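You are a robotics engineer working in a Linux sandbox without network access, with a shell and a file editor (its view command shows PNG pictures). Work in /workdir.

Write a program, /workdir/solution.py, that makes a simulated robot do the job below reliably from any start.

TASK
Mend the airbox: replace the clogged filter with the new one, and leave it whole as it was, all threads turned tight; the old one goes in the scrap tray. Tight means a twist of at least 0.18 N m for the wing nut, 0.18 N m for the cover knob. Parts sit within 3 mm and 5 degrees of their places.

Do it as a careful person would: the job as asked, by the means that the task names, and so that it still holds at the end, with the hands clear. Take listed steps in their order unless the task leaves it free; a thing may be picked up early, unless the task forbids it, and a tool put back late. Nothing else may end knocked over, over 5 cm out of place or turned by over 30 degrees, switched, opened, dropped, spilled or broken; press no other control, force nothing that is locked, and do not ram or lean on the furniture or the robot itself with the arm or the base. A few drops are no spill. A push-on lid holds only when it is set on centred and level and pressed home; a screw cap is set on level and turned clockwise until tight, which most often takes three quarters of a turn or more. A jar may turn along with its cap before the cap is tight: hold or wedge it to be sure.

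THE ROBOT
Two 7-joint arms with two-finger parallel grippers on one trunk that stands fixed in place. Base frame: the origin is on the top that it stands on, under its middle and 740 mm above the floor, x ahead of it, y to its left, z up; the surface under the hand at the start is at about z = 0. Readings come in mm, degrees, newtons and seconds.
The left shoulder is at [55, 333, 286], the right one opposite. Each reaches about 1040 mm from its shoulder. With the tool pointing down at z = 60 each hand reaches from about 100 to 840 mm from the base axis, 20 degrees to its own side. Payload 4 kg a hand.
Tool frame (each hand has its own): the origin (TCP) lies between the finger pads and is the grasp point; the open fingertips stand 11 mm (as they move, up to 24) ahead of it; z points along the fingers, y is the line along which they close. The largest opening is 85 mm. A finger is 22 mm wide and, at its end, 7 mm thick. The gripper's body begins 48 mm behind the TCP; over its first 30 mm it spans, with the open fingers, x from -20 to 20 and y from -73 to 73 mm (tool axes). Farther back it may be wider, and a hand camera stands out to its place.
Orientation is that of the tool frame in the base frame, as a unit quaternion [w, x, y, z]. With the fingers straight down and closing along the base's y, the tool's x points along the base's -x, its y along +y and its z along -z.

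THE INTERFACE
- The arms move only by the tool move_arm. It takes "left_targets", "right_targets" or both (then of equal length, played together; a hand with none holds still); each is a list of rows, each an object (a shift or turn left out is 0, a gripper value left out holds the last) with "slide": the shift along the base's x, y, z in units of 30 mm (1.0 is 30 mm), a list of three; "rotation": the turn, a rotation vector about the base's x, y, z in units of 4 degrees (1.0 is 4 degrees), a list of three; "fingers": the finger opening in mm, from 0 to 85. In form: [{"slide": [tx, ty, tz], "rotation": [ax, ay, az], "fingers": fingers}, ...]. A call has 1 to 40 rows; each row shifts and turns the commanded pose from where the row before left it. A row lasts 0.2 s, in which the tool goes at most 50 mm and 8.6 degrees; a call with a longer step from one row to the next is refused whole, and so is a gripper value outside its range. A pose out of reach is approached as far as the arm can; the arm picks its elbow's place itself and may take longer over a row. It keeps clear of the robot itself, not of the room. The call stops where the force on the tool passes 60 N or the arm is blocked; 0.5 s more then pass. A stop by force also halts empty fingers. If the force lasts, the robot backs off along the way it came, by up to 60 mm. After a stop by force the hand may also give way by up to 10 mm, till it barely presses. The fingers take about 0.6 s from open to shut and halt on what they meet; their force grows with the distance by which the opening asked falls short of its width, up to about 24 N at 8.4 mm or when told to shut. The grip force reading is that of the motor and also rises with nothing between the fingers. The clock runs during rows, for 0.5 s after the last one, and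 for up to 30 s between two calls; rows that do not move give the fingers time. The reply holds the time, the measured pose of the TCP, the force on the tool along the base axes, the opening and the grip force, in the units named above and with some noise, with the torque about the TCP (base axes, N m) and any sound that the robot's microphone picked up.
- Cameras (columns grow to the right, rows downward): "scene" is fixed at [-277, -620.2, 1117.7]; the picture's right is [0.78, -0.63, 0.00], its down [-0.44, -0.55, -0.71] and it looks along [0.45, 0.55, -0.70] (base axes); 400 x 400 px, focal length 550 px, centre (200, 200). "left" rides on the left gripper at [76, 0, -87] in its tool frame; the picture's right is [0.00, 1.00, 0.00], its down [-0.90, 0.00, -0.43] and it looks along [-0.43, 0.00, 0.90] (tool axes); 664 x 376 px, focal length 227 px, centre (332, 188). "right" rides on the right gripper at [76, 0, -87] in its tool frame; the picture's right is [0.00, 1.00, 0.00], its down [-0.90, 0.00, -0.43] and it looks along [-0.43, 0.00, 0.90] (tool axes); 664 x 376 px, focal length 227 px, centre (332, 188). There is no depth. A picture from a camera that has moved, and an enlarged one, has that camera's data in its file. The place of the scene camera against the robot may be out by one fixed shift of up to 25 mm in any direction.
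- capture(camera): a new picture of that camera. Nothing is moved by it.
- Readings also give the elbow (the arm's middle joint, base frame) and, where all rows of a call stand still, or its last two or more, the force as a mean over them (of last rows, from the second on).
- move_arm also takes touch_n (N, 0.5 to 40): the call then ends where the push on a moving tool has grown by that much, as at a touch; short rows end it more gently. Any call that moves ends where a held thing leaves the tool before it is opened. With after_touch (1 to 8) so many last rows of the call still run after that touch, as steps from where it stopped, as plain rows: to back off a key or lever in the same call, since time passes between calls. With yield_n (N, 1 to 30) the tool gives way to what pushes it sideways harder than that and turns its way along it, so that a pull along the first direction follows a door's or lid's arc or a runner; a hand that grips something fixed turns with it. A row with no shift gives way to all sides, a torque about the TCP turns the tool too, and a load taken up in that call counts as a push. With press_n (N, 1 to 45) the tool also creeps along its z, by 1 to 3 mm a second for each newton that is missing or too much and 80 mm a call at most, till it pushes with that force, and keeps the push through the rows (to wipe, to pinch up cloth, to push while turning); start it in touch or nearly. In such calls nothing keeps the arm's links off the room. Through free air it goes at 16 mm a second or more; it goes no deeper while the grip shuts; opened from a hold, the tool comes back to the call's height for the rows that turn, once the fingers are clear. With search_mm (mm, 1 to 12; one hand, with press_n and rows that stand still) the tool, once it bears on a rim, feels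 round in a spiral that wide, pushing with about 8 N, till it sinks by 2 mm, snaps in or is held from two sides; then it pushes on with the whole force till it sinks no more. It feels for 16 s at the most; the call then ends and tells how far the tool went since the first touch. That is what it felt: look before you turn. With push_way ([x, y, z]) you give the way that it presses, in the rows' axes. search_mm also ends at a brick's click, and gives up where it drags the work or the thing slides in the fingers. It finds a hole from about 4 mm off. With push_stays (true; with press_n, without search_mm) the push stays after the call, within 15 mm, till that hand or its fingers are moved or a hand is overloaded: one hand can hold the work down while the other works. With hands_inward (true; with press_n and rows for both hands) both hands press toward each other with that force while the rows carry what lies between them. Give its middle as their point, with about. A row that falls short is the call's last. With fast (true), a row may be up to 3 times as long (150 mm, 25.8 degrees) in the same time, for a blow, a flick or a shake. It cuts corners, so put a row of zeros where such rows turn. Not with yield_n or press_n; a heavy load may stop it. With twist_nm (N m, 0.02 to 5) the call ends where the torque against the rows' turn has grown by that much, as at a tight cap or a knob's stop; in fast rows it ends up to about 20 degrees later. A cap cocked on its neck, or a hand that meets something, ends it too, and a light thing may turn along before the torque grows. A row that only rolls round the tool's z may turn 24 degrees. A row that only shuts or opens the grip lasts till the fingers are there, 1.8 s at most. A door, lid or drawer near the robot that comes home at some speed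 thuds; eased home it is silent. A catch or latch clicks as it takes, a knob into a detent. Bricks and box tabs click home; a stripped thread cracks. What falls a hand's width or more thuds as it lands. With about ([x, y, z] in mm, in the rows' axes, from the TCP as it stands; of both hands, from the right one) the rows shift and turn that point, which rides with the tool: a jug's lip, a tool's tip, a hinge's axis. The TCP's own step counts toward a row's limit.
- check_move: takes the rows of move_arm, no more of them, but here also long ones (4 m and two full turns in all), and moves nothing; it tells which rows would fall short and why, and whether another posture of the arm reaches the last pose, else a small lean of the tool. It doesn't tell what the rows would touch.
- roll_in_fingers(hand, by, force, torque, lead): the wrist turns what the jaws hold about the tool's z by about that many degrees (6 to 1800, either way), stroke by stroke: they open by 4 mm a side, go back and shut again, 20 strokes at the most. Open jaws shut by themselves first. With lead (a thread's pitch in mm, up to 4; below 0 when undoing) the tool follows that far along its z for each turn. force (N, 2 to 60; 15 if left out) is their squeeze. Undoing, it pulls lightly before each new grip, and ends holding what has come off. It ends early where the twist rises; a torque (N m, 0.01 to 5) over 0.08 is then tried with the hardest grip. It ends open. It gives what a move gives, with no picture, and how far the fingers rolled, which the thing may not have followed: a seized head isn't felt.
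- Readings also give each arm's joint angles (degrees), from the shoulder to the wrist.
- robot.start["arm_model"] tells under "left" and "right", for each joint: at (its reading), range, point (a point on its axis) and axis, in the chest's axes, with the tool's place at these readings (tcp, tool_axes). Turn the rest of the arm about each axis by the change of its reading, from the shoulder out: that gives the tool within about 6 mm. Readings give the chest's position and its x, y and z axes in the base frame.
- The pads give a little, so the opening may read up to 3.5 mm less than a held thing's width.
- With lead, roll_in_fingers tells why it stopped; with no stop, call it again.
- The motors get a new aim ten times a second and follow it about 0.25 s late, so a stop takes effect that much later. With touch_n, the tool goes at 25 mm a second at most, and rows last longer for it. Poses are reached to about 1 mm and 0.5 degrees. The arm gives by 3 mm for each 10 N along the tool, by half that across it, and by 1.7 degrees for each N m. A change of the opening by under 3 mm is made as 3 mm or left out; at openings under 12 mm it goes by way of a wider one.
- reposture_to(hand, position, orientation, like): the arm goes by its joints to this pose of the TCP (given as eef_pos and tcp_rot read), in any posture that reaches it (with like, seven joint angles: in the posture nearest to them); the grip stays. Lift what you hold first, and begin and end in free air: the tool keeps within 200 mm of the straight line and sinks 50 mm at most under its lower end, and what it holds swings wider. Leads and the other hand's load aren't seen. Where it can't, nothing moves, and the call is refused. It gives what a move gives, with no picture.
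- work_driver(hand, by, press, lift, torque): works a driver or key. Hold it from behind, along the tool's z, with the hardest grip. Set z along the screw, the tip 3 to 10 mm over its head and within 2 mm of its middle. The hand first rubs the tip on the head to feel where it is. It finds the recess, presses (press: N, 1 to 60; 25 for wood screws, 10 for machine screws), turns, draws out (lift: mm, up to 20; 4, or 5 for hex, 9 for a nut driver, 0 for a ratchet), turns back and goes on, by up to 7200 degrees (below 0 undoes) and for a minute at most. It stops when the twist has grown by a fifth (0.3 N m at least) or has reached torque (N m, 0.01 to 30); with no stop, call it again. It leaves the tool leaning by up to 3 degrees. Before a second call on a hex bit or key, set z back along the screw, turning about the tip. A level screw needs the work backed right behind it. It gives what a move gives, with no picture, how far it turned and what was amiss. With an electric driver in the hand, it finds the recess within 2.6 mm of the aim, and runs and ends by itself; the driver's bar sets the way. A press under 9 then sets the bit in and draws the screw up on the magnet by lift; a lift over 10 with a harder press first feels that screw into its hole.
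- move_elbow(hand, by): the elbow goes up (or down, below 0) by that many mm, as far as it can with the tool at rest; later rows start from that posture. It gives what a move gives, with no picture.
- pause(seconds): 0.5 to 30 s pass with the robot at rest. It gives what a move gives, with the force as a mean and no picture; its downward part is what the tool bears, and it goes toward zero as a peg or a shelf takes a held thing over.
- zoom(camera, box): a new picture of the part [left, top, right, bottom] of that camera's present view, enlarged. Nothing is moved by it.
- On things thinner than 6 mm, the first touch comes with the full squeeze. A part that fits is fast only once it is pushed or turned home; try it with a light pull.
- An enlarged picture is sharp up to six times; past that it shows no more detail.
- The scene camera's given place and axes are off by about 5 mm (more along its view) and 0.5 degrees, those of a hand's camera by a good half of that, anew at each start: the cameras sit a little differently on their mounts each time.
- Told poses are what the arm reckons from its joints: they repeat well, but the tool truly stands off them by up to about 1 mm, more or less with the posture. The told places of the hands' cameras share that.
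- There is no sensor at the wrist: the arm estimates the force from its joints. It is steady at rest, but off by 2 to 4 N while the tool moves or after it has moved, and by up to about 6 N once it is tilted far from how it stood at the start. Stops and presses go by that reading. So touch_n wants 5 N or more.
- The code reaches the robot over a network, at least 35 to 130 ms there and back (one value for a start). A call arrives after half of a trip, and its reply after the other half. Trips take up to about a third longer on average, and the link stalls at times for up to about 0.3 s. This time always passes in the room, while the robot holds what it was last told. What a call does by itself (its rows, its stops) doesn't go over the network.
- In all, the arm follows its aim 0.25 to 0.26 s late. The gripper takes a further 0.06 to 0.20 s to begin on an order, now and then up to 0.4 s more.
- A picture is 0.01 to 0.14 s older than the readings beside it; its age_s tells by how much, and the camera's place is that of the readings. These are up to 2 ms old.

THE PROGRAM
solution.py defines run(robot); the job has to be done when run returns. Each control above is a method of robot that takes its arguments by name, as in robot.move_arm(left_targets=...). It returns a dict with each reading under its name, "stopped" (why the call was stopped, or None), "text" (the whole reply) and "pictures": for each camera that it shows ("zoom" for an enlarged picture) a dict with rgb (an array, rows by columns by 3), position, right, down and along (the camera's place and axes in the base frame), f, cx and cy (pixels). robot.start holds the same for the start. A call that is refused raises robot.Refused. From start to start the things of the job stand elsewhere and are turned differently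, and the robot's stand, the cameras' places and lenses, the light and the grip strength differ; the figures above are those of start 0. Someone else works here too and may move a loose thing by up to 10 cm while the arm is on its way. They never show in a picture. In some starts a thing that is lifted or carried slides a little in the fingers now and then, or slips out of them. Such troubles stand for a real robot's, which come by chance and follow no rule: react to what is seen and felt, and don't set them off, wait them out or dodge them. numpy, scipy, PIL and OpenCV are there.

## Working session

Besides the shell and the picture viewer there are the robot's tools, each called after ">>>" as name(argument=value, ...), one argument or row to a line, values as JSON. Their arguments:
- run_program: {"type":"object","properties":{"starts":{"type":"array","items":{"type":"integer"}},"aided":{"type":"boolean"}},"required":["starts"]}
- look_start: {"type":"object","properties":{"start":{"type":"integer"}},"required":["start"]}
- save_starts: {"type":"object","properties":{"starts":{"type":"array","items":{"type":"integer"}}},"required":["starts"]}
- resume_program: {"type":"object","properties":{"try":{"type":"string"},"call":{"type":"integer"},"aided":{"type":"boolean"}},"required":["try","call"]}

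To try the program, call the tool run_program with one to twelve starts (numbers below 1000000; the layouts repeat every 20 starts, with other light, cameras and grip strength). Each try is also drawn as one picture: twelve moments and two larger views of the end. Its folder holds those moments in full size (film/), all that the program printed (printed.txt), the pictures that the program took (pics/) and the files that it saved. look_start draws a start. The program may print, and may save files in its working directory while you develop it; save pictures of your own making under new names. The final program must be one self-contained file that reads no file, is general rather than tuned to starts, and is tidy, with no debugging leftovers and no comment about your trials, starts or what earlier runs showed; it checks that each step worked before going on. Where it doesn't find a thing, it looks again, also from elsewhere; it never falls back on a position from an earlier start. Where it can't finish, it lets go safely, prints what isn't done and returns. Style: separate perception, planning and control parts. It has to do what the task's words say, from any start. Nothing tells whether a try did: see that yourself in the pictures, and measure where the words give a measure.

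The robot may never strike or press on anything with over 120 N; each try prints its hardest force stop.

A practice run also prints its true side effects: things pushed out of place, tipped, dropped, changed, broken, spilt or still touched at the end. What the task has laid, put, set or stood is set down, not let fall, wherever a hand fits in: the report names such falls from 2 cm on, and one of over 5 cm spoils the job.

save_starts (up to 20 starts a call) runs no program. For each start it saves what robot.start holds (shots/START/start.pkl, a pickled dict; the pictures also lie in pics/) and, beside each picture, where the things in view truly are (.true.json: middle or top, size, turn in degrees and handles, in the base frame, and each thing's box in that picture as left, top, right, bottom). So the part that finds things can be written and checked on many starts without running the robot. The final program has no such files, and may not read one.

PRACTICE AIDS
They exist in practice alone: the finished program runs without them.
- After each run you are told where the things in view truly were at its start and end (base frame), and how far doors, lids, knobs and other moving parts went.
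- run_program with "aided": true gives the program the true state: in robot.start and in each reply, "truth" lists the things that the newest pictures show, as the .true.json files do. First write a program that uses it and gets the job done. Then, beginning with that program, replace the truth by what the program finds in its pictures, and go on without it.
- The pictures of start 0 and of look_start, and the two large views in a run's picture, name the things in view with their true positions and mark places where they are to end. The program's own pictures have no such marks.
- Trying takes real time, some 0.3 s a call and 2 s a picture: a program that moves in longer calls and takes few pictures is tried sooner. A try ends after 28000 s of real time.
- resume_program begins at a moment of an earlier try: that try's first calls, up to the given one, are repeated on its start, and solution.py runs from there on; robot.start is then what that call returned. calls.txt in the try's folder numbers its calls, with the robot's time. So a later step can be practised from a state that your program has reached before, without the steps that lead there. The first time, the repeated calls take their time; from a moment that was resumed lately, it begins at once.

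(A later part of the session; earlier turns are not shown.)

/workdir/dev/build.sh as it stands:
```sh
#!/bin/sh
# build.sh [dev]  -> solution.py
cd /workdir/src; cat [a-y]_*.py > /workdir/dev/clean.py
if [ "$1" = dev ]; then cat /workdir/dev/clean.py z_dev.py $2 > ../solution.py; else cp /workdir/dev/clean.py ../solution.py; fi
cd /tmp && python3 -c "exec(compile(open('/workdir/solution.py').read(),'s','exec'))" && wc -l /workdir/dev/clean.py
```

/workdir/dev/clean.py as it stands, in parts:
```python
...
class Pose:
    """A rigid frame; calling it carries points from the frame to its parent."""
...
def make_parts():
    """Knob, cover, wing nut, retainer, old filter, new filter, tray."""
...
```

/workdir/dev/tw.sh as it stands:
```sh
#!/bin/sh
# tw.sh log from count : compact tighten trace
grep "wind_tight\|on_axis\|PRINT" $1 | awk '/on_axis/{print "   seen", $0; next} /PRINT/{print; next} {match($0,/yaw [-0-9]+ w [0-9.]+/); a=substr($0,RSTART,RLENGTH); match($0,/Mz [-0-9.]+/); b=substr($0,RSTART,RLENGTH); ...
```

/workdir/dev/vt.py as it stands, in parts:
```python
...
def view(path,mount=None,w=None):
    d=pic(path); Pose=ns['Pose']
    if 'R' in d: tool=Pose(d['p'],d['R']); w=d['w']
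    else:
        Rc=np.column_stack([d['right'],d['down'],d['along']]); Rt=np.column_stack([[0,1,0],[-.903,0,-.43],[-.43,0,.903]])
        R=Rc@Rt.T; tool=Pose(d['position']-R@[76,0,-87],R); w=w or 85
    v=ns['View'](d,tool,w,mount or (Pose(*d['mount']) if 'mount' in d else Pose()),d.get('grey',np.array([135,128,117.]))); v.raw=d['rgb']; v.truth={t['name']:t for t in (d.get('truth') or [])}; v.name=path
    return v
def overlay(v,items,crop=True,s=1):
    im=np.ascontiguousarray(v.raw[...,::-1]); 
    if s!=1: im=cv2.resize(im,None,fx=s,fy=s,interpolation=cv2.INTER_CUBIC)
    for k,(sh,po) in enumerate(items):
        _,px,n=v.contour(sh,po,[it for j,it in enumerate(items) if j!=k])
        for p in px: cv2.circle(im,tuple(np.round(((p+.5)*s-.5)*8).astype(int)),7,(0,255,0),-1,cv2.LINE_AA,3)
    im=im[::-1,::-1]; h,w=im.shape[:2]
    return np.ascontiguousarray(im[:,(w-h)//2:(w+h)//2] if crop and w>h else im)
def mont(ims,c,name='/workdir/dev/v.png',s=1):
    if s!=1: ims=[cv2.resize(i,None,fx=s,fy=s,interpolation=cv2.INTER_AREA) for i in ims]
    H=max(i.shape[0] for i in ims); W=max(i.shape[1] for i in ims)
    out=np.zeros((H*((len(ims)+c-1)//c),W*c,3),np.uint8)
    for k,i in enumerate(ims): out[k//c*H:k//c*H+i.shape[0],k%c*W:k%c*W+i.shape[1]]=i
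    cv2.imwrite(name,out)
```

```bash
cd /workdir; sed -n 331,600p src/i_job.py; cat src/z_dev.py src/zz_chaos.txt; cat dev/ed.py dev/vt.py dev/t13.py dev/lg.sh
```

```text
            pose = self.see_in_hand(hand)
            place = level(pose(shape.middle), shape.lowest(pose) + 5)
            tool = upright(place, tool_yaw(hand.aim)) @ stance(shape, hand.hold, hand.span)
            if np.linalg.norm(turn_vector(tool.R @ hand.aim.R.T)) > 2.5:
                hand.move(tool, step=10)
            if not hand.feel_down(hand.aim.p[2] - shape.lowest(hand.aim @ hand.hold) + z - 12):
                raise Mishap("it met no surface to stand on")
            if abs(shape.lowest(hand.pose @ hand.hold) - z) < (2.5 + 3 * (tool.tilt < 160) if hand is self.worker else 9):
                hand.release()
                return hand.rise(LOOK_RISE, step=15)
            hand.rise(8)
        self.table.strays[self.table.around(place, shape.radius)] = True
        raise Mishap("something lies where it was to stand")

    def parking(self, hand):
        """The tool's pose for setting the held part down where the worker can take it from above."""
        part, yaw = hand.load, tool_yaw(hand.aim)
        terrain, standing = self.terrain(part), stance(part.shape, hand.hold, hand.span)
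        options = []
        for rank, spot in enumerate(terrain.free_spots(part, hand.aim.p)):
            if self.worker.reach.strain(grip_on(part, upright(spot), self.work_yaw())) < 3:
                tools = [(abs(turned) / 60 + rank / 20, upright(spot, yaw + turned) @ standing)
                         for turned in range(-180, 180, 30)]
                options.append(terrain.best_grip(hand.reach, tools, min(85, hand.span + 25)))
            if len(options) > 30 and cheapest(options)[0] < rank / 20 + 2:
                break
        options = sorted((option for option in options if option[1]), key=lambda option: option[0])[:6]
        if not options:
            raise Mishap("there is no free spot for it")
        return cheapest((30 * cost + self.route(hand, terrain, tool)[0], tool) for cost, tool in options)[1]

    def park(self, hand):
        """Set the held part down on a free spot."""
        for _ in range(4):
            tool = self.parking(hand)
            self.travel(hand, tool.moved(UP * 60))
            self.look_for_strays(hand)
            spot = (tool @ hand.hold)(hand.load.shape.middle)
            if not self.table.strays[self.table.around(spot, hand.load.shape.radius + 22)].any():
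                break
        self.lower_onto(hand, 0)

    def take_from_stud(self, part, tool=None):
        hand = self.worker
        if part.pitch:
            self.unscrew(part)
        else:
            self.grasp(hand, part, tool or grip_on(part, part.pose, self.work_yaw()))
        self.lift_off_stud()

    def lift_off_stud(self):
        hand = self.worker
        hand.rise(np.clip(STUD_TOP - (hand.aim @ hand.hold).p[2], 0, 14), step=3)
        hand.rise(STUD_TOP + 10 - (hand.aim @ hand.hold).p[2], step=12)

    def take_loose(self, part):
        """Get a loose part, just seen, into the worker's fingers along its axis; stand it up first if need be."""
        for _ in range(5):
            hand, tool = self.choose_grip(part)
            self.grasp(hand, part, tool)
            hand.rise(12, step=4)
            if hand is self.worker and hand.hold.axis[2] < -0.995 and not part.lies:
                return
            self.see_in_hand(hand)
            self.park(hand)
            self.locate(part)
        raise Mishap("it could not be got hold of from above")

    # ---------------------------------------------------------------- threads

    def regrip(self, part, wanted_yaw):
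        """With open fingers round the part on the stud: roll to its flats and shut them."""
        hand = self.worker
        easy = self.work_yaw() - 90
        yaw = wanted_yaw + wrap(part.pose.spin - wanted_yaw, part.shape.period)
        tool = grip_on(part, upright(level(self.stud, part.pose.p[2])), yaw)
        joint = hand.reading("joint angles")[6]
        change = (yaw - easy) - (joint + wrap(tool_yaw(hand.aim) - easy - joint))
        if abs(change) > 1:
            hand.roll(change)
        if hand.aim.p[2] > tool.p[2] + 5:
            self.grasp(hand, part, tool)
        else:
            hand.move(tool)
            hand.close(part)

    def is_caught(self):
        """Pull lightly: whether the thread holds the part."""
        hand = self.worker
        before = hand.pose.p[2]
        hand.rise(3)
        caught = hand.pose.p[2] - before < 1.5
        hand.rise(-3)
        return caught

    def check_on_stud(self, part):
        if not self.see_on_stud(part):
            raise Mishap("it is no longer on the stud")

    def unscrew(self, part):
        """Turn the part off its thread, half a turn at a time; ends holding it."""
        hand = self.worker
        for _ in range(24):
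            self.regrip(part, self.work_yaw() - 180)
            hand.roll(180, part.pitch)
            if part.pose.p[2] > part.thread - 2.5 and not self.is_caught():
                return
            hand.release()
            self.check_on_stud(part)
        raise Mishap("it does not come off its thread")

    def start_thread(self, part):
        """Turn the held part, resting on its thread, till the thread has taken it."""
        hand = self.worker
        for _ in range(3):
            hand.rise(-1)
            hand.follow(hand.helix(self.stud, -180, part.pitch, 8), twist_nm=0.5)
            hand.rise(1)
            if self.is_caught():
                hand.release()
                return self.check_on_stud(part)
            hand.follow(hand.helix(self.stud, wrap(self.work_yaw() - tool_yaw(hand.aim) - 90) + 90, 0, 8))
            hand.feel_down(hand.aim.p[2] - 4)
        raise Mishap("its thread does not take")

    def wind_tight(self, part):
        """Turn on for half a turn at most, the last of it step by step; gives the twist that it then held."""
        hand = self.worker
        start, shut = tool_yaw(hand.aim), hand.width
        hand.follow(hand.helix(hand.aim.p, -165, part.pitch, 3), twist_nm=0.3)
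        twists = [0.0]
        while len(twists) < 12 and wrap(start - tool_yaw(hand.aim) - 90) < 95:
            hand.follow(hand.helix(hand.aim.p, -4, part.pitch, 4), linger=2)
            twists.append(hand.twist)
            if np.mean(twists[-2:]) > AIMED_TWIST or hand.width > shut + 0.7:
                break
        hand.release()
        return twists[-1] - hand.twist

    def tighten(self, part):
        """Run the part down its thread, and turn it till it has twice held enough twist."""
        hand, held = self.worker, []
        for _ in range(30):
            self.regrip(part, self.work_yaw())
            if part.pose.p[2] - part.seat > part.pitch:
                hand.roll(-180, part.pitch, twist_nm=0.5)
                hand.release()
            else:
                held.append(self.wind_tight(part))
            self.check_on_stud(part)
            if len(held) > 1 and min(held[-2:]) >= ENOUGH_TWIST and part.pose.p[2] < part.seat + 1.5:
                print(f"The {part.name} holds {held[-1]:.2f} N m.")
                return
        raise Mishap("it does not get tight")

    # ---------------------------------------------------------------- the steps

    def take_off(self, part):
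        self.locate(part)
        if self.on_stud(part.pose):
            self.take_from_stud(part)
        elif apart(part.middle, self.stud) < 70 + part.shape.radius or part.foot > 15:
            self.take_loose(part)
        else:
            return
        self.park(self.worker)
        if not self.see_resting(self.worker, part):
            raise Mishap("it does not stand where it was put")

    def in_tray(self, part):
        x, y, z = self.tray.pose.inverse()(part.middle)
        return abs(x) < 50 and abs(y) < 35 and z < 40

    def scrap(self, part):
        hand = self.worker
        if self.tray.pose is None:
            self.survey()
        self.locate(part)
        if self.in_tray(part):
            return
        if self.on_stud(part.pose):
            terrain, options = self.terrain(part), []
            for lean in LEANS:
                cost, tool = terrain.best_grip(hand.reach, standing_grips(part, part.pose, lean), 85, self.work_yaw())
                options.append((cost + self.tray_grip(standing_grips(part, upright(UP * 0), lean)[0][1])[0], tool))
            self.take_from_stud(part, cheapest(options)[1])
        else:
            self.take_loose(part)
        cost, tool = self.tray_grip(stance(part.shape, hand.hold, hand.span))
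        if tool is None:
            raise Mishap("the arm cannot bring it to the tray")
        self.travel(hand, tool.moved(UP * 70))
        believed = self.tray.pose
        poses = [believed.moved(0, UP * spin) for spin in (-6, -3, 0, 3, 6)]
        seen = recognise(hand.look(), self.tray, poses, 28, [(part.shape, hand.pose @ hand.hold)])
        self.tray.pose = seen and upright(level(seen.p, 0), seen.spin)
        if seen is None:
            self.table.strays[self.table.around(believed.p, 150)] = True
            raise Mishap("the tray is not where it was")
        hand.move(hand.aim.moved(self.tray.pose.p - believed.p))
        self.lower_onto(hand, TRAY_FLOOR)
        if not (self.see_resting(hand, part) and self.in_tray(part)):
            raise Mishap("it is not in the tray")

    def tray_grip(self, standing):
        """Cost and pose of the tool for setting a part in the tray, given its pose for doing so at the origin."""
        tools = [(0, upright(self.tray.pose.p + UP * TRAY_FLOOR, yaw) @ standing) for yaw in range(0, 360, 15)]
        return self.terrain(self.old).best_grip(self.worker.reach, tools, 85)

    def slip_on(self, part):
        """Lower the held part over the stud to its seat or thread, feeling round if it catches."""
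        hand = self.worker
        end = part.thread or part.seat
        self.see_in_hand(hand)
        spin = part.pose.spin + self.work_yaw() - tool_yaw(hand.aim) if part.pitch or part is self.new else 0
        self.travel(hand, upright(self.stud + UP * 10, spin) @ hand.hold.inverse())
        rounds = [np.zeros(3)] * 3 + [r * heading(a) for r in (0.8, 1.6) for a in (0, 180, 60, 240, 120, 300)]
        pose = self.see_in_hand(hand)
        for offset in rounds:
            tool = upright(level(self.stud, pose.p[2]) + offset, spin) @ hand.hold.inverse()
            hand.move(tool)
            hand.move(tool.moved(-UP * 1.5))
            hand.feel_down(hand.aim.p[2] - (pose.p[2] - end) - 2)
            pose = self.see_in_hand(hand)
            if pose.p[2] < end + 1.3:
                return
            hand.rise(5)
            pose = pose.moved(UP * 5)
        raise Mishap("it does not go over the stud")

    def is_on(self, part):
        """Whether the part sits on its seat, or has begun on its thread."""
        return self.on_stud(part.pose) and part.pose.p[2] < (part.thread - 0.8 if part.pitch else part.seat + 1.5)

    def put_on(self, part):
        hand = self.worker
        self.locate(part)
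        if not self.is_on(part):
            if self.on_stud(part.pose):
                self.take_from_stud(part)
            else:
                self.take_loose(part)
            self.slip_on(part)
            if part.pitch:
                self.start_thread(part)
            else:
                hand.release()
                self.locate(part)
        if part.pitch:
            self.tighten(part)
        elif not self.is_on(part):
            raise Mishap("it is not seated")
        hand.rise(max(0, STUD_TOP + 45 - hand.aim.p[2]), step=15)


def run(robot):
    Job(robot).run()


# ---- development harness
import pickle, time, traceback, os
_log=open('log.txt','w',buffering=1); _n=[0]; _S={'truth':{}}
np.set_printoptions(precision=2,suppress=True,linewidth=250)
def _who():
    return '>'.join(f.name for f in traceback.extract_stack()[:-2] if f.name not in ('<module>','run','_run_code','_run_module_as_main','persist','follow','_w','send','_send'))
def _L(*a): print(*a,file=_log)
_send0=Hand.send
def _send(self,rows,**o):
    s=_send0(self,rows,**o); r=self.readings; _S['calls']=_S.get('calls',0)+1
    extra=[l for l in r['text'].split('\n') if not l.startswith(('left','right','chest','time_s'))]
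    _L('#%d t%.0f'%(_S['calls'],r['time_s']),self.side[0],_who(),len(rows),self.pose.p,'yaw %.0f'%tool_yaw(self.pose),'w',self.width,'F',self.reading('contact_force'),'Mz',self.twist,'J',self.reading('joint angles').round(),'E',self.reading('elbow').round(),' | '.join(extra)[:170])
    return s
Hand.send=_send
class _Rob:
    def __init__(s,r): s.r=r; s.start=r.start; s.Refused=r.Refused
    def __getattr__(s,k):
        f=getattr(s.r,k)
        def g(**kw):
            rep=f(**kw)
            if k in('zoom','capture'):
                _S['calls']=_S.get('calls',0)+1; _S['pic']=rep['pictures']['zoom' if k=='zoom' else kw['camera']]; _S['truth']={t['name']:t for t in rep.get('truth',[])}
            if k=='reposture_to':
                _S['calls']=_S.get('calls',0)+1; h=kw['hand']; _L('#%d t%.0f'%(_S['calls'],rep['time_s']),h[0],_who(),rep[h+'_eef_pos'],'J',rep[h+'_joint angles'],'like',np.round(kw['like']),' | '.join(l for l in rep['text'].split('\n') if not l.startswith(('left','right','chest','time_s'))))
            return rep
        return g
_look0=Hand.look
def _w(self,*a):
    v=_look0(self,*a); _n[0]+=1; v.id=_n[0]; v.raw=_S['pic']['rgb']; v.truth=_S['truth']
    d={k:x for k,x in _S['pic'].items() if k!='rgb'}; d.update(p=v.tool.p,R=v.tool.R,w=v.opening,grey=v.grey,mount=(self.mount.p,self.mount.R),truth=list(_S['truth'].values()),who=_who(),side=self.side)
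    pickle.dump(d,open('v%03d.pkl'%v.id,'wb')); cv2.imwrite('v%03d.png'%v.id,np.ascontiguousarray(v.raw[...,::-1])); return v
Hand.look=_w
_TN={'cover':'airbox cover','retainer':'filter retainer'}
_ref0=refine
def refine(*a,**k):
    r=_ref0(*a,**k); _S.setdefault('met',[]).append(round(float(r[1]),2)); return r
def _wrapfit(f):
    def _w(view,part,*a,**k):
        _S['met']=[]; t0=time.time(); res=f(view,part,*a,**k); t=view.truth.get(_TN.get(part.name,part.name))
        m,pose=res if isinstance(res,tuple) else (None,res)
        _L('   v%03d'%view.id,f.__name__,_who(),part.name,'met',_S['met'] if m is None else round(m,2),*(['NONE'] if pose is None else [pose(part.shape.middle) if m else pose.p,'tilt %.1f spin %.0f col %.2f'%(pose.tilt,pose.spin,colour_share(view,part,pose))]),*(['T',t.get('centre'),t.get('foot_top_z'),t.get('yaw'),t.get('tilt')] if t else []),'%.1fs'%(time.time()-t0))
        pickle.dump(dict(part=part.name,pose=pose and (pose.p,pose.R)),open('r%03d.pkl'%view.id,'wb')); return res
    return _w
recognise,on_level,on_axis,fit_resting=map(_wrapfit,(recognise,on_level,on_axis,fit_resting))
_cal0=calibrate
def calibrate(*a):
    r=_cal0(*a); _L('CAL',r and (r[0].p,turn_vector(r[0].R),r[1].p,r[2].p,r[2].spin)); return r
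_no0=TableMap.notice
def _notice(self,view,cells,known,load=()):
    _no0(self,view,cells,known,load); s=self.strays&cells
    pickle.dump(dict(cells=cells,known=known.astype(np.int16),load=load),open('n%03d.pkl'%view.id,'wb'))
    _L('   v%03d'%view.id,'NOTICE',_who(),s.sum(),self.places[s].mean(0) if s.any() else '')
TableMap.notice=_notice
_print=print
def print(*a,**k):
    _print(*a,**k)
    if 'file' not in k: _L('PRINT',*a)
def run(robot):
    job=Job(_Rob(robot))
    try: job.run()
    finally:
        if job.table: np.save('heights.npy',job.table.heights)

# ---- practice only: let go of carried parts at random, to exercise the recovery
import random
CHAOS={'cover knob':.5,'wing nut':.4,'retainer':.25,'cover':.25,'new filter':.25,'clogged filter':.25}
_send1=Hand.send; _C={'n':0,'plan':None}
_close0=Hand.close
def _close(self,part):
    _close0(self,part)
    if 'rng' not in _C: _C['rng']=random.Random(int(self.mount.p[0]*1e6))
    r=_C['rng']; _C['plan']=r.uniform(2,45) if r.random()<CHAOS[part.name] and _C['n']<4 else None
Hand.close=_close
def _send(self,rows,**o):
    w=_who()
    if self.load and _C['plan'] is not None and not any(k in w for k in('unscrew','tighten','start_thread','fingers','is_caught')):
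        if _C['plan']<len(rows):
            k=int(_C['plan']); _C['plan']=None; _C['n']+=1; rows=[dict(x) for x in rows[:k+2]]; rows[k]['fingers']=min(85.,self.span+12); _L('CHAOS',self.load.name)
            _send1(self,rows); return _send1(self,[{'fingers':0.},{},{}]) or 'chaos'
        _C['plan']-=len(rows)
    return _send1(self,rows,**o)
Hand.send=_send
def sub(p,*pairs):
    p='/workdir/src/'+p; s=open(p).read()
    for a,b in pairs:
        if isinstance(a,tuple):
            i=s.index(a[0]); j=s.index(a[1],i) if a[1] else len(s); s=s[:i]+b+s[j:]
        else:
            assert s.count(a)==1,(a,s.count(a)); s=s.replace(a,b)
    open(p,'w').write(s)
# offline helpers
import sys,pickle,glob,cv2,numpy as np
ns={}
def load_src(*names):
    src=''.join(open(f'/workdir/src/{n}.py').read() for n in names); exec(compile(src,'src','exec'),ns); return ns
def pic(path):
    d=pickle.load(open(path+'.pkl','rb'))
    if 'rgb' not in d: d['rgb']=cv2.imread(path+'.png')[...,::-1].copy()
    return d
def view(path,mount=None,w=None):
    d=pic(path); Pose=ns['Pose']
    if 'R' in d: tool=Pose(d['p'],d['R']); w=d['w']
    else:
        Rc=np.column_stack([d['right'],d['down'],d['along']]); Rt=np.column_stack([[0,1,0],[-.903,0,-.43],[-.43,0,.903]])
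        R=Rc@Rt.T; tool=Pose(d['position']-R@[76,0,-87],R); w=w or 85
    v=ns['View'](d,tool,w,mount or (Pose(*d['mount']) if 'mount' in d else Pose()),d.get('grey',np.array([135,128,117.]))); v.raw=d['rgb']; v.truth={t['name']:t for t in (d.get('truth') or [])}; v.name=path
    return v
def overlay(v,items,crop=True,s=1):
    im=np.ascontiguousarray(v.raw[...,::-1]); 
    if s!=1: im=cv2.resize(im,None,fx=s,fy=s,interpolation=cv2.INTER_CUBIC)
    for k,(sh,po) in enumerate(items):
        _,px,n=v.contour(sh,po,[it for j,it in enumerate(items) if j!=k])
        for p in px: cv2.circle(im,tuple(np.round(((p+.5)*s-.5)*8).astype(int)),7,(0,255,0),-1,cv2.LINE_AA,3)
    im=im[::-1,::-1]; h,w=im.shape[:2]
    return np.ascontiguousarray(im[:,(w-h)//2:(w+h)//2] if crop and w>h else im)
def mont(ims,c,name='/workdir/dev/v.png',s=1):
    if s!=1: ims=[cv2.resize(i,None,fx=s,fy=s,interpolation=cv2.INTER_AREA) for i in ims]
    H=max(i.shape[0] for i in ims); W=max(i.shape[1] for i in ims)
    out=np.zeros((H*((len(ims)+c-1)//c),W*c,3),np.uint8)
    for k,i in enumerate(ims): out[k//c*H:k//c*H+i.shape[0],k%c*W:k%c*W+i.shape[1]]=i
    cv2.imwrite(name,out)
from vt import *
exec(open('clean.py').read(),ns); globals().update(ns)
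def survey_views(run):
    out=[]
    for f in sorted(glob.glob(run+'/v0[0-9]*.pkl')):
        d=pickle.load(open(f,'rb'))
        if d['who'].endswith('survey') and d['f']<260: out.append(view(f[:-4]))
        if 'measure' in d['who']: break
    return out[-4:]
if __name__=='__main__':
  ims=[]
  for k in (17,11,19):
    for v in survey_views(f'/workdir/runs/016_start{k}'):
        im=v.raw[...,::-1].copy(); b=bare_table(v); im[b,1]=np.minimum(255,im[b,1].astype(int)+45); ims.append(im)
  mont(ims,4,s=.66)
#!/bin/sh
# lg.sh log pattern before after [nth]
n=$(grep -n "$2" $1 | sed -n "${5:-1}p" | cut -d: -f1); sed -n "$((n-$3)),$((n+$4))p" $1 | sed 's/ F \[/ F[/; s/ E \[[^]]*\]//; s/  */ /g; s/\. / /g; s/\.\]/]/g; s/take_off>\|put_on>//; s/ [0-9.]*s$//' | cut -c1-${W:-200}
```

```bash
cd /workdir/runs; cat 018_start22/printed.txt | head -30; grep -n "PRINT\|CHAOS" 018_start22/log.txt | cut -c1-120; W=230 ../dev/lg.sh 018_start22/log.txt "did not close" 14 3
```

```text
take off the cover: chaos
put the clogged filter in the scrap tray: the tray is not where it was
put on the wing nut: it slipped out of the fingers
put on the wing nut: it slipped out of the fingers
put on the wing nut: the fingers did not close on it squarely
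put on the wing nut: the fingers met something on their way down
put on the wing nut: the fingers did not close on it squarely
put on the wing nut: the fingers met something on their way down
Not done: put on the wing nut; put on the cover; put on the cover knob
152:CHAOS cover
155:PRINT take off the cover: chaos
326:PRINT put the clogged filter in the scrap tray: the tray is not where it was
443:CHAOS wing nut
446:PRINT put on the wing nut: it slipped out of the fingers
466:CHAOS wing nut
469:PRINT put on the wing nut: it slipped out of the fingers
486:PRINT put on the wing nut: the fingers did not close on it squarely
503:PRINT put on the wing nut: the fingers met something on their way down
517:PRINT put on the wing nut: the fingers did not close on it squarely
535:PRINT put on the wing nut: the fingers met something on their way down
546:PRINT Not done: put on the wing nut; put on the cover; put on the cover knob
#419 t641 l let_go>withdraw>fingers 3 [280.1 560.1 420 ] yaw -180 w 85.3 F[ 0.8 0.1 -1.6] Mz -0.01 J [-39 0 7 85 0 94 47] 
#420 t642 l let_go>withdraw>rise 1 [280.1 560.1 420 ] yaw -180 w 85.3 F[ 0.8 0 -1.6] Mz -0.02 J [-39 0 7 85 0 94 47] 
#421 t644 r locate>travel>move 7 [247.1 -54 260.9] yaw -53 w 85.3 F[ 0.8 -0.3 -1.2] Mz 0.11 J [ 45 5 -2 111 -11 62 85] 
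 v089 fit_resting locate>scan wing nut met 0.5 [273.9 -54 7.97] tilt 96.9 spin 80 col 1.00 T [275.0, -54.0, 7.0] [-6.0, 20.0] 97.0 97
#424 t653 r locate>inspect>travel>move 18 [281.2 -54.1 155.3] yaw -175 w 56.3 F[ 1.7 -0.4 0.2] Mz 0.2 J [ 56 23 14 111 -14 56 -29] 
#425 t653 r locate>inspect>travel>move 1 [280.6 -54.7 126.7] yaw -175 w 56.3 F[ 1.3 -0.7 2.2] Mz 0.14 J [ 57 26 15 113 -16 51 -26] 
 v090 NOTICE locate>inspect>look_for_strays 19 [275.79 -50.26]
#427 t654 r locate>inspect>travel>move 2 [288.5 -52.7 70.9] yaw -175 w 56.3 F[ 1.1 0.5 -0.1] Mz 0.04 J [ 54 33 13 115 -20 43 -22] 
#428 t655 r locate>inspect>travel>move 1 [288.3 -52.8 68.1] yaw -175 w 56.3 F[ 1.9 1.5 -0.2] Mz 0.13 J [ 54 33 13 115 -20 42 -22] 
 v091 fit_resting locate>inspect>see_resting wing nut met 0.59 [274.96 -53.69 7.71] tilt 97.5 spin 82 col 0.84 T [275.0, -54.0, 7.0] [-6.0, 20.0] 97.0 97
 v091 on_level locate>inspect>see_resting wing nut met [0.57] [264.97 -54.64 8.14] tilt 97.5 spin 82 col 0.84 T [275.0, -54.0, 7.0] [-6.0, 20.0] 97.0 97
#430 t660 r take_loose>grasp>move 1 [282.4 -52.8 68 ] yaw -174 w 56.3 F[ 1.6 0.2 -1.7] Mz 0.05 J [ 54 33 13 116 -20 42 -22] 
#431 t663 r take_loose>grasp>feel_down>rise 11 [282.1 -52.7 26.8] yaw -174 w 56.3 F[1 0.7 0.5] Mz 0.04 J [ 53 38 10 117 -22 35 -20] 
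#432 t665 r take_loose>grasp>_close>close>fingers 3 [282.2 -53.2 27 ] yaw -175 w 10.7 F[2.2 1.4 1.1] Mz 0.12 J [ 53 38 10 117 -22 35 -20] 
PRINT put on the wing nut: the fingers did not close on it squarely
#433 t666 r let_go>withdraw>fingers 3 [282.3 -53.3 26.9] yaw -175 w 46.4 F[1 1.1 0 ] Mz 0.19 J [ 53 38 10 117 -22 35 -20] 
#434 t669 r let_go>withdraw>rise 12 [282.2 -53.8 201.7] yaw -175 w 46.4 F[ 1 -0.6 -2.4] Mz 0.1 J [ 57 19 15 106 -12 64 -31] 
#435 t670 l let_go>withdraw>fingers 3 [280.1 560.1 420 ] yaw -180 w 85.3 F[ 0.7 0 -1.6] Mz -0.02 J [-39 0 7 85 0 94 47] 
```

```bash
cd /workdir/runs; cat 018_start24/printed.txt | head -30; W=230 ../dev/lg.sh 018_start24/log.txt "met something" 8 2; ../dev/tw.sh 018_start24/log.txt | tail -30
```

```text
take off the wing nut: it slipped out of the fingers
put on the wing nut: it slipped out of the fingers
put on the wing nut: it slipped out of the fingers
put on the wing nut: the hand met something on its way down
The wing nut holds 0.66 N m.
put on the cover: it slipped out of the fingers
The cover knob holds 0.32 N m.
The airbox is mended.
 v098 fit_resting locate>scan wing nut met 0.17 [184.37 304.86 8.34] tilt 97.0 spin -112 col 0.18 T [200.0, 150.0, 114.0] [104.0, 123.0] 133.0 0
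#440 t716 r locate>inspect>travel>move 4 [231.1 130.3 128.9] yaw -54 w 46.1 F[ 0.8 0.5 -1.5] Mz -0.03 J [ 43 44 -46 91 36 60 27] 
 v099 NOTICE locate>inspect>look_for_strays 0 
#442 t717 r locate>inspect>travel>rise 1 [231 130.3 128.7] yaw -54 w 46.1 F[ 0.9 0.4 -1.5] Mz -0.03 J [ 43 44 -46 91 36 60 27] 
#443 t718 r locate>inspect>travel>move 1 [231.1 130.3 128.7] yaw -54 w 46.1 F[ 0.8 0.5 -1.5] Mz -0.03 J [ 43 44 -46 91 36 60 27] 
#444 t720 r locate>inspect>travel>feel_down>rise 15 [230.8 130.1 107.2] yaw -54 w 46.1 F[ 2.5 -0.5 0.7] Mz 0.03 J [ 43 46 -45 92 37 58 26] stopped in row 7 (right hand): the force on the tool changed by as much as was asked; the c
#445 t720 r locate>inspect>travel>feel_down>rise 1 [230.8 130.1 107.2] yaw -54 w 46.1 F[ 1.5 -0.1 3.3] Mz 0.02 J [ 43 46 -45 93 37 58 26] 
#446 t721 r locate>inspect>travel>feel_down>rise 1 [231.1 129.9 107.2] yaw -54 w 46.1 F[1.3 0.2 2.7] Mz 0.04 J [ 43 46 -45 93 37 58 26] 
PRINT put on the wing nut: the hand met something on its way down
#447 t723 r let_go>withdraw>fingers 3 [231.2 129.6 107.2] yaw -54 w 53.9 F[ 2.4 0.1 -0.5] Mz 0.07 J [ 43 46 -45 92 37 58 26] 
#448 t725 r let_go>withdraw>rise 7 [231.3 129.9 199.9] yaw -54 w 53.9 F[ 1.4 -1.1 -0.2] Mz -0.04 J [ 41 39 -49 85 30 70 31] 
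   seenwing nut met [0.56] [199.81 150.59  98.34]  spin 2 
   seenwing nut met [0.5] [199.81 150.59  97.62]  spin 1 
-108 w 15.1 0.11 |-165 w 15.1 0.07 |-169 w 15.1 0.16 |-173 w 15.1 0.14 |-177 w 15.1 0.05 |179 w 15.1 0.09 |175 w 15.1 0.08 |175 w 46.1 0.1 REL
   seenwing nut met [0.44] [199.81 150.58  97.36]  spin 176 
-15 w 14.8 0.02* |-19 w 14.8 -0.05 |-23 w 14.8 -0.01 |-27 w 14.8 0.19 |-31 w 14.8 0.01 |-35 w 14.8 -0.07 |-39 w 14.8 0.03 |-43 w 14.8 -0.17 |-47 w 14.8 0.05 |-51 w 14.8 -0.14 |-55 w 14.8 -0.11 |-59 w 14.8 0.01 |-59 w 45.5 0.01 REL
   seenwing nut met [0.57] [199.8  150.58  96.94]  spin 123 
-164 w 15.1 0.12 |164 w 13.9 -0.05* |161 w 13.9 0.13 |157 w 13.9 0.45 |153 w 14.5 0.28 |149 w 14.5 0.65 |145 w 14.5 0.62 |144 w 46.1 0.16 REL
   seenwing nut met [0.57] [199.81 150.58  96.83]  spin 171 
-33 w 14.5 -0.02* |-36 w 14.5 0.43 |-40 w 14.5 0.61 |-41 w 46.4 -0.05 REL
   seenwing nut met [0.53] [199.8  150.58  97.13]  spin 166 
PRINT The wing nut holds 0.66 N m.
PRINT put on the cover: it slipped out of the fingers
   seencover knob met [0.53] [199.82 150.6  129.  ]  spin 20 
   seencover knob met [0.56] [199.81 150.59 128.61]  spin 20 
   seencover knob met [0.53] [199.81 150.57 128.1 ]  spin 19 
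   seencover knob met [0.49] [199.81 150.57 127.73]  spin 18 
   seencover knob met [0.56] [199.81 150.58 127.19]  spin 17 
   seencover knob met [0.51] [199.81 150.57 126.64]  spin 17 
   seencover knob met [0.48] [199.81 150.57 126.1 ]  spin 16 
   seencover knob met [0.43] [199.81 150.57 125.54]  spin 15 
   seencover knob met [0.56] [199.81 150.59 125.22]  spin 15 
   seencover knob met [0.55] [199.81 150.59 124.89]  spin 13 
-131 w 34.5 0.16 |172 w 34.5 0.04 |168 w 34.5 0.01 |164 w 34.5 0.07 |160 w 34.5 -0.06 |156 w 34.5 0.08 |152 w 34.5 0.14 |152 w 53.9 0.09 REL
   seencover knob met [0.58] [199.81 150.59 124.32]  spin 8 
-136 w 34.5 0.1 |167 w 34.5 0.24 |163 w 34.5 0.21 |159 w 34.5 -0.17 |155 w 34.5 -0.1 |152 w 34.8 0.13 |148 w 34.8 0.17 |144 w 34.8 0.64 |143 w 53.9 0.04 REL
   seencover knob met [0.58] [199.82 150.59 124.  ]  spin 1 
-3 w 34.5 -0.47* |-6 w 34.8 0.87 |-10 w 34.8 0.26 |-11 w 53.9 -0.06 REL
   seencover knob met [0.61] [199.82 150.6  124.12]  spin 27 
PRINT The cover knob holds 0.32 N m.
PRINT The airbox is mended.
```

```bash
cd /workdir/runs; W=230 ../dev/lg.sh 018_start24/log.txt "met something" 26 0 | head -20;  W=210 ../dev/lg.sh 018_start22/log.txt "did not close" 0 34 | grep -v "let_go" ; cd ../dev; ./build.sh; cat > t20.py <<'E'
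from t13 import *
P={p.name:p for p in make_parts()}
def show(run,ids,c=4,s=.8):
    ims=[]
    for i in ids:
        v=view(f'/workdir/runs/{run}/v{i:03d}')
        try:
            r=pickle.load(open(f'/workdir/runs/{run}/r{i:03d}.pkl','rb')); it=[(P[r['part']].shape,Pose(*r['pose']))] if r['pose'] else []
        except FileNotFoundError: it=[]
        im=overlay(v,it); im=cv2.resize(im,(376,376)); cv2.putText(im,str(i),(5,20),0,.7,(0,0,255),2); ims.append(im)
    mont(ims,c,s=s)
if __name__=='__main__': show(sys.argv[1],[int(a) for a in sys.argv[2:]])
E
python3 t20.py 018_start22 89 91 93 95
```

```text
#421 t644 r take_from_stud>unscrew>regrip>grasp>_close>close>fingers 3 [199.9 150 131.3] yaw 166 w 14.8 F[ 1.5 -0.5 -0.5] Mz 0.05 J [107 46 58 92 -42 66 -53] 
#422 t647 r take_from_stud>unscrew>roll 9 [190.6 159.8 139.4] yaw -46 w 3.2 F[ 2.1 -3.9 0.3] Mz 0.04 J [ 47 45 -49 88 37 62 29] stopped in row 8 (right hand): the held thing left the tool; the commanded pose is now the measured on
PRINT put on the wing nut: it slipped out of the fingers
#423 t648 r let_go>withdraw>fingers 3 [190.6 159.9 139.5] yaw -47 w 46.1 F[ 2.4 -1.2 -0.1] Mz 0.09 J [ 47 45 -49 88 37 62 29] 
#424 t650 r let_go>withdraw>rise 5 [190.2 159.8 199.7] yaw -47 w 46.1 F[ 1.8 -1.2 -0.2] Mz 0.09 J [ 46 41 -52 83 33 70 32] 
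#425 t651 l let_go>withdraw>fingers 3 [279.6 559.6 420.1] yaw 180 w 85.3 F[0.3 1.3 0.3] Mz 0.05 J [-36 0 11 85 -0 94 47] 
#426 t652 l let_go>withdraw>rise 1 [279.6 559.6 420.1] yaw -180 w 85.3 F[0.3 1.3 0.4] Mz 0.04 J [-36 0 11 85 -0 94 47] 
#427 t654 r locate>travel>move 3 [190 159.6 258.5] yaw -35 w 84.7 F[ 1.2 -0.6 -0.5] Mz -0.13 J [ 37 40 -61 79 27 74 49] 
 v088 fit_resting locate>scan wing nut met 0.38 [204 148.09 100.85] tilt 0.0 spin 133 col 0.83 T [200.0, 150.0, 114.0] [104.0, 123.0] 133.0 0
 v089 fit_resting locate>scan wing nut met 0.02 [188.65 164.34 11.51] tilt 0.0 spin 42 col 0.04 T [200.0, 150.0, 114.0] [104.0, 123.0] 133.0 0
 v090 fit_resting locate>scan wing nut met 0.08 [194.52 110.54 9.75] tilt 95.3 spin 122 col 0.04 T [200.0, 150.0, 114.0] [104.0, 123.0] 133.0 0
 v091 fit_resting locate>scan wing nut met 0.04 [209.7 184.33 10.59] tilt 90.5 spin 18 col 0.02 T [200.0, 150.0, 114.0] [104.0, 123.0] 133.0 0
 v092 fit_resting locate>scan wing nut met 0.03 [218.82 182.19 10.11] tilt 93.7 spin -33 col 0.02 T [200.0, 150.0, 114.0] [104.0, 123.0] 133.0 0
 v093 fit_resting locate>scan wing nut met 0.45 [231.11 130.04 11.43] tilt 0.0 spin 126 col 0.61 T [200.0, 150.0, 114.0] [104.0, 123.0] 133.0 0
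 v094 fit_resting locate>scan wing nut met 0.07 [190.58 262.12 8.57] tilt 97.8 spin -108 col 0.04 T [200.0, 150.0, 114.0] [104.0, 123.0] 133.0 0
 v095 fit_resting locate>scan wing nut met 0.04 [178.84 266.38 8.15] tilt 119.7 spin -59 col 0.06 T [200.0, 150.0, 114.0] [104.0, 123.0] 133.0 0
 v096 fit_resting locate>scan wing nut met 0.17 [184.35 304.76 8.58] tilt 97.0 spin -112 col 0.17 T [200.0, 150.0, 114.0] [104.0, 123.0] 133.0 0
 v097 fit_resting locate>scan wing nut met 0.0 NONE T [200.0, 150.0, 114.0] [104.0, 123.0] 133.0 0
 v098 fit_resting locate>scan wing nut met 0.17 [184.37 304.86 8.34] tilt 97.0 spin -112 col 0.18 T [200.0, 150.0, 114.0] [104.0, 123.0] 133.0 0
#440 t716 r locate>inspect>travel>move 4 [231.1 130.3 128.9] yaw -54 w 46.1 F[ 0.8 0.5 -1.5] Mz -0.03 J [ 43 44 -46 91 36 60 27] 
PRINT put on the wing nut: the fingers did not close on it squarely
#437 t672 r locate>inspect>travel>move 2 [281.9 -53.5 126.7] yaw -175 w 56.3 F[0.1 0.8 1.5] Mz 0.04 J [ 56 26 15 112 -16 52 -26] 
 v092 NOTICE locate>inspect>look_for_strays 0 
#439 t673 r locate>inspect>travel>move 2 [289.3 -52.7 67.3] yaw -175 w 56.3 F[ 1 -0.2 -1 ] Mz 0.09 J [ 54 34 12 114 -19 43 -22] 
 v093 fit_resting locate>inspect>see_resting wing nut met 0.52 [268.58 -44.81 7.3 ] tilt 97.1 spin 125 col 0.92 T [268.0, -45.0, 7.0] [-6.0, 20.0] 139.0 98
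 v093 on_level locate>inspect>see_resting wing nut met [0.52] [261.91 -51.79 8.09] tilt 97.1 spin 125 col 0.92 T [268.0, -45.0, 7.0] [-6.0, 20.0] 139.0 98
#441 t678 r take_loose>grasp>travel>rise 2 [290 -52.1 125.9] yaw -175 w 56.8 F[ 0.8 1 -2.8] Mz 0.13 J [ 55 27 14 111 -16 52 -26] 
#442 t680 r take_loose>grasp>travel>move 6 [274.1 -38.8 125 ] yaw -132 w 56.3 F[ 2 -0.6 0 ] Mz -0.05 J [ 57 28 6 108 -5 54 -0] 
#443 t681 r take_loose>grasp>travel>move 2 [273.3 -39.2 67.7] yaw -132 w 56.3 F[ 1.4 0.6 -0.8] Mz 0.0 J [ 56 34 5 112 -6 44 0] 
#444 t682 r take_loose>grasp>move 1 [273.2 -39.3 68.6] yaw -132 w 56.3 F[ 1.9 0.4 -1.1] Mz 0.05 J [ 56 34 5 112 -5 44 0] 
#445 t683 r take_loose>grasp>feel_down>rise 11 [273.6 -39.2 59.2] yaw -132 w 56.8 F[2.4 0.2 0.2] Mz 0.02 J [ 56 35 5 112 -6 43 0] stopped in row 5 (right hand): the force on the tool changed by as much as was a
#446 t684 r take_loose>grasp>feel_down>rise 1 [273.6 -39.2 59 ] yaw -132 w 56.8 F[ 1.8 -0.6 3.8] Mz 0.04 J [ 56 36 5 112 -6 43 1] 
#447 t685 r take_loose>grasp>feel_down>rise 1 [273.6 -39.2 59.1] yaw -132 w 56.8 F[ 2.4 -0.5 2.5] Mz 0.03 J [ 56 36 5 112 -6 43 0] 
PRINT put on the wing nut: the fingers met something on their way down
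#452 t692 r locate>inspect>travel>move 2 [273.6 -38.8 126.1] yaw -132 w 56.8 F[1.9 0.4 0.9] Mz 0.22 J [ 56 28 4 108 -4 54 -2] 
 v094 NOTICE locate>inspect>look_for_strays 0 
#454 t693 r locate>inspect>travel>move 1 [278.8 -33.7 124.2] yaw -132 w 56.8 F[ 0.9 -0.6 -1.2] Mz 0.1 J [ 57 29 6 107 -5 54 -0] 
#455 t694 r locate>inspect>travel>move 2 [279.5 -33.7 66.9] yaw -132 w 56.8 F[-0.2 0.5 0.9] Mz 0.14 J [ 56 35 5 110 -5 45 0] 
 v095 fit_resting locate>inspect>see_resting wing nut met 0.56 [268.56 -44.43 7.36] tilt 97.9 spin 124 col 0.96 T [268.0, -45.0, 7.0] [-6.0, 20.0] 139.0 98
 v095 on_level locate>inspect>see_resting wing nut met [0.55] [261.98 -51.68 8.19] tilt 97.9 spin 124 col 0.96 T [268.0, -45.0, 7.0] [-6.0, 20.0] 139.0 98
#457 t699 r take_loose>grasp>move 1 [273.8 -39.3 66.9] yaw -132 w 56.8 F[ 2.2 0.7 -0.7] Mz 0.09 J [ 56 34 5 112 -5 44 0] 
#458 t702 r take_loose>grasp>feel_down>rise 11 [274 -39.4 26.8] yaw -132 w 56.8 F[ 1.8 -1.1 0 ] Mz 0.08 J [ 56 40 4 113 -6 38 1] 
#459 t703 r take_loose>grasp>_close>close>fingers 3 [278.5 -35.7 31 ] yaw -132 w 13.9 F[7.5 0.7 6.6] Mz 0.02 J [ 56 39 5 112 -6 38 0] 
PRINT put on the wing nut: the fingers did not close on it squarely
1671 /workdir/dev/clean.py
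```

View /workdir/dev/v.png

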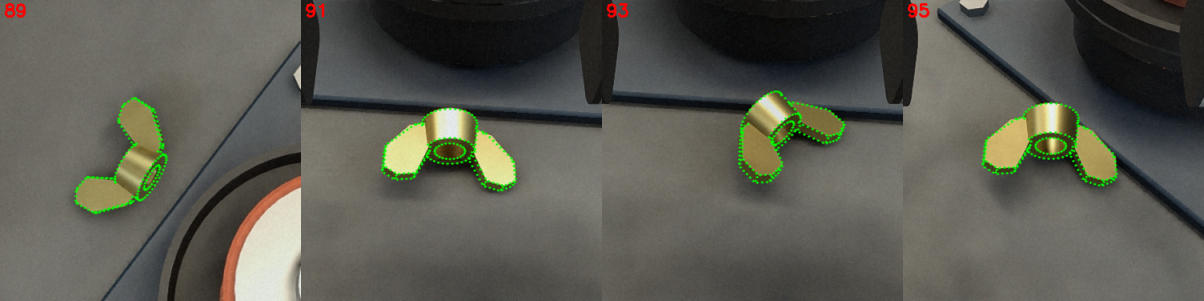

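```bash
cd /workdir/runs; W=250 ../dev/lg.sh 018_start24/log.txt "held thing left" 22 0 3| cut -c1-250 | tail -26; grep -n "CHAOS\|PRINT" 018_start24/log.txt
```

```text
262:CHAOS wing nut
265:PRINT take off the wing nut: it slipped out of the fingers
464:CHAOS wing nut
467:PRINT put on the wing nut: it slipped out of the fingers
481:PRINT put on the wing nut: it slipped out of the fingers
505:PRINT put on the wing nut: the hand met something on its way down
679:PRINT The wing nut holds 0.66 N m.
693:CHAOS cover
696:PRINT put on the cover: it slipped out of the fingers
929:PRINT The cover knob holds 0.32 N m.
937:PRINT The airbox is mended.sed: invalid option -- '2'
Usage: sed [OPTION]... {script-only-if-no-other-script} [input-file]...

  -n, --quiet, --silent
                 suppress automatic printing of pattern space
      --debug
                 annotate program execution
  -e script, --expression=script
                 add the script to the commands to be executed
  -f script-file, --file=script-file
                 add the contents of script-file to the commands to be executed
  --follow-symlinks
                 follow symlinks when processing in place
  -i[SUFFIX], --in-place[=SUFFIX]
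                 edit files in place (makes backup if SUFFIX supplied)
  -l N, --line-length=N
                 specify the desired line-wrap length for the 'l' command
  --posix
                 disable all GNU extensions.
  -E, -r, --regexp-extended
                 use extended regular expressions in the script
                 (for portability use POSIX -E).
  -s, --separate
                 consider files as separate rather than as a single,
                 continuous long stream.
      --sandbox
                 operate in sandbox mode (disable e/r/w commands).
  -u, --unbuffered
                 load minimal amounts of data from the input files and flush
                 the output buffers more often
  -z, --null-data
                 separate lines by NUL characters
      --help     display this help and exit
      --version  output version information and exit

If no -e, --expression, -f, or --file option is given, then the first
non-option argument is taken as the sed script to interpret.  All
remaining arguments are names of input files; if no input files are
specified, then the standard input is read.

GNU sed home page: <https://www.gnu.org/software/sed/>.
General help using GNU software: <https://www.gnu.org/gethelp/>.
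```

```bash
cd /workdir/runs; sed -n 455,481p 018_start24/log.txt | sed 's/ F \[/ F[/; s/ E \[[^]]*\]//; s/  */ /g; s/\. / /g; s/\.\]/]/g; s/take_off>\|put_on>//; s/ [0-9.]*s$//' | cut -c1-210; cd ../dev; python3 t20.py 018_start24 87 88 93
```

```text
#402 t618 r take_loose>rise 3 [201.4 9.2 39.2] yaw -46 w 14.8 F[ 0 -0.6 -0.5] Mz 0.07 J [ 41 41 -38 120 46 34 23] 
 v084 recognise slip_on>see_in_hand wing nut met [0.61, 0.62, 0.61] [201.64 9.38 11.71] tilt 0.6 spin 134 col 0.99 T [202.0, 9.0, 22.0] [12.0, 31.0] -46.0 0
 v084 on_level slip_on>see_in_hand wing nut met [0.61] [201.26 9.67 12.2 ] tilt 0.0 spin 134 col 0.99 T [202.0, 9.0, 22.0] [12.0, 31.0] -46.0 0
#404 t621 r slip_on>travel>rise 7 [201.5 9.2 171.5] yaw -46 w 14.8 F[ 2.4 -0.6 -0.1] Mz -0.04 J [ 27 28 -56 112 28 55 38] 
#405 t623 r slip_on>travel>move 7 [200.9 150.1 170.2] yaw -16 w 14.8 F[ 2.6 -3.4 -0.8] Mz -0.14 J [ 43 45 -56 86 38 69 60] 
 v085 recognise slip_on>see_in_hand wing nut met [0.64, 0.64, 0.64] [200.91 151.26 143.3 ] tilt 0.8 spin 164 col 0.89 T [201.0, 151.0, 153.0] [144.0, 163.0] -16.0 0
 v085 on_level slip_on>see_in_hand wing nut met [0.62] [200.83 151.16 143.2 ] tilt 0.1 spin 164 col 0.89 T [201.0, 151.0, 153.0] [144.0, 163.0] -16.0 0
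#407 t624 r slip_on>move 1 [200 149.6 170.9] yaw -16 w 14.8 F[ 3.5 -2.8 -1 ] Mz 0.07 J [ 43 45 -56 87 39 69 60] 
#408 t625 r slip_on>move 1 [199.9 149.8 168.5] yaw -16 w 14.8 F[ 2.5 -3.6 -0.6] Mz 0.09 J [ 43 45 -55 87 39 68 60] 
CHAOS wing nut
#409 t627 r slip_on>feel_down>rise 9 [200.2 149.5 134.8] yaw -16 w 26.4 F[ 0.6 -1.5 -1.3] Mz 0.05 J [ 44 47 -53 89 41 64 58] 
#410 t629 r slip_on>feel_down>rise 3 [200.3 150 138.2] yaw -15 w 5.2 F[ 1.6 -2.4 3.3] Mz 0.07 J [ 44 47 -54 89 41 65 58] 
PRINT put on the wing nut: it slipped out of the fingers
#411 t631 r let_go>withdraw>fingers 3 [200.3 150 138.2] yaw -15 w 46.4 F[ 1.8 -1.3 -1.3] Mz 0.06 J [ 44 47 -54 89 41 65 58] 
#412 t632 r let_go>withdraw>rise 5 [200.4 149.1 198 ] yaw -16 w 46.4 F[ 1.6 -0.5 -0.9] Mz -0.09 J [ 43 43 -56 84 36 72 62] 
#413 t633 l let_go>withdraw>fingers 3 [279.6 559.6 420.1] yaw -180 w 85.3 F[0.3 1.3 0.4] Mz 0.05 J [-36 0 11 85 -0 94 47] 
#414 t634 l let_go>withdraw>rise 1 [279.6 559.6 420.1] yaw 180 w 85.3 F[0.2 1.3 0.3] Mz 0.06 J [-36 0 11 85 -0 94 47] 
#415 t635 r locate>inspect>travel>move 1 [199.9 150.2 162.8] yaw -15 w 46.4 F[ 1.6 -0.3 1.4] Mz -0.05 J [ 44 45 -54 87 38 68 60] 
#416 t636 r locate>inspect>travel>move 1 [199.6 150.3 166.3] yaw -16 w 46.4 F[ 1.5 -0.8 0.3] Mz -0.11 J [ 44 45 -54 86 38 69 60] 
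 v086 recognise locate>inspect>see_on_stud wing nut met [0.7, 0.7, 0.68] [199.96 150.38 103.71] tilt 0.0 spin 165 col 0.77 T [200.0, 150.0, 114.0] [104.0, 123.0] -15.0 0
 v086 on_axis locate>inspect>see_on_stud wing nut met [0.62] [199.81 150.57 104.1 ] tilt 0.0 spin 165 col 0.77 T [200.0, 150.0, 114.0] [104.0, 123.0] -15.0 0
#418 t639 r take_from_stud>unscrew>regrip>roll 9 [199.7 150.6 166.1] yaw 165 w 46.4 F[ 0.8 -1.6 -0.5] Mz 0.14 J [109 46 64 89 -42 72 -53] 
#419 t640 r take_from_stud>unscrew>regrip>grasp>move 1 [199.8 150.6 166 ] yaw 166 w 46.4 F[ 1.5 -1.4 -0.4] Mz 0.14 J [109 46 64 89 -42 72 -53] 
#420 t642 r take_from_stud>unscrew>regrip>grasp>feel_down>rise 9 [200.1 150.5 131.2] yaw 166 w 46.4 F[ 2.9 0.9 -0.8] Mz 0.04 J [107 46 58 92 -42 66 -53] 
#421 t644 r take_from_stud>unscrew>regrip>grasp>_close>close>fingers 3 [199.9 150 131.3] yaw 166 w 14.8 F[ 1.5 -0.5 -0.5] Mz 0.05 J [107 46 58 92 -42 66 -53] 
#422 t647 r take_from_stud>unscrew>roll 9 [190.6 159.8 139.4] yaw -46 w 3.2 F[ 2.1 -3.9 0.3] Mz 0.04 J [ 47 45 -49 88 37 62 29] stopped in row 8 (right hand): the held thing left the tool; the commanded pose is
PRINT put on the wing nut: it slipped out of the fingers
```

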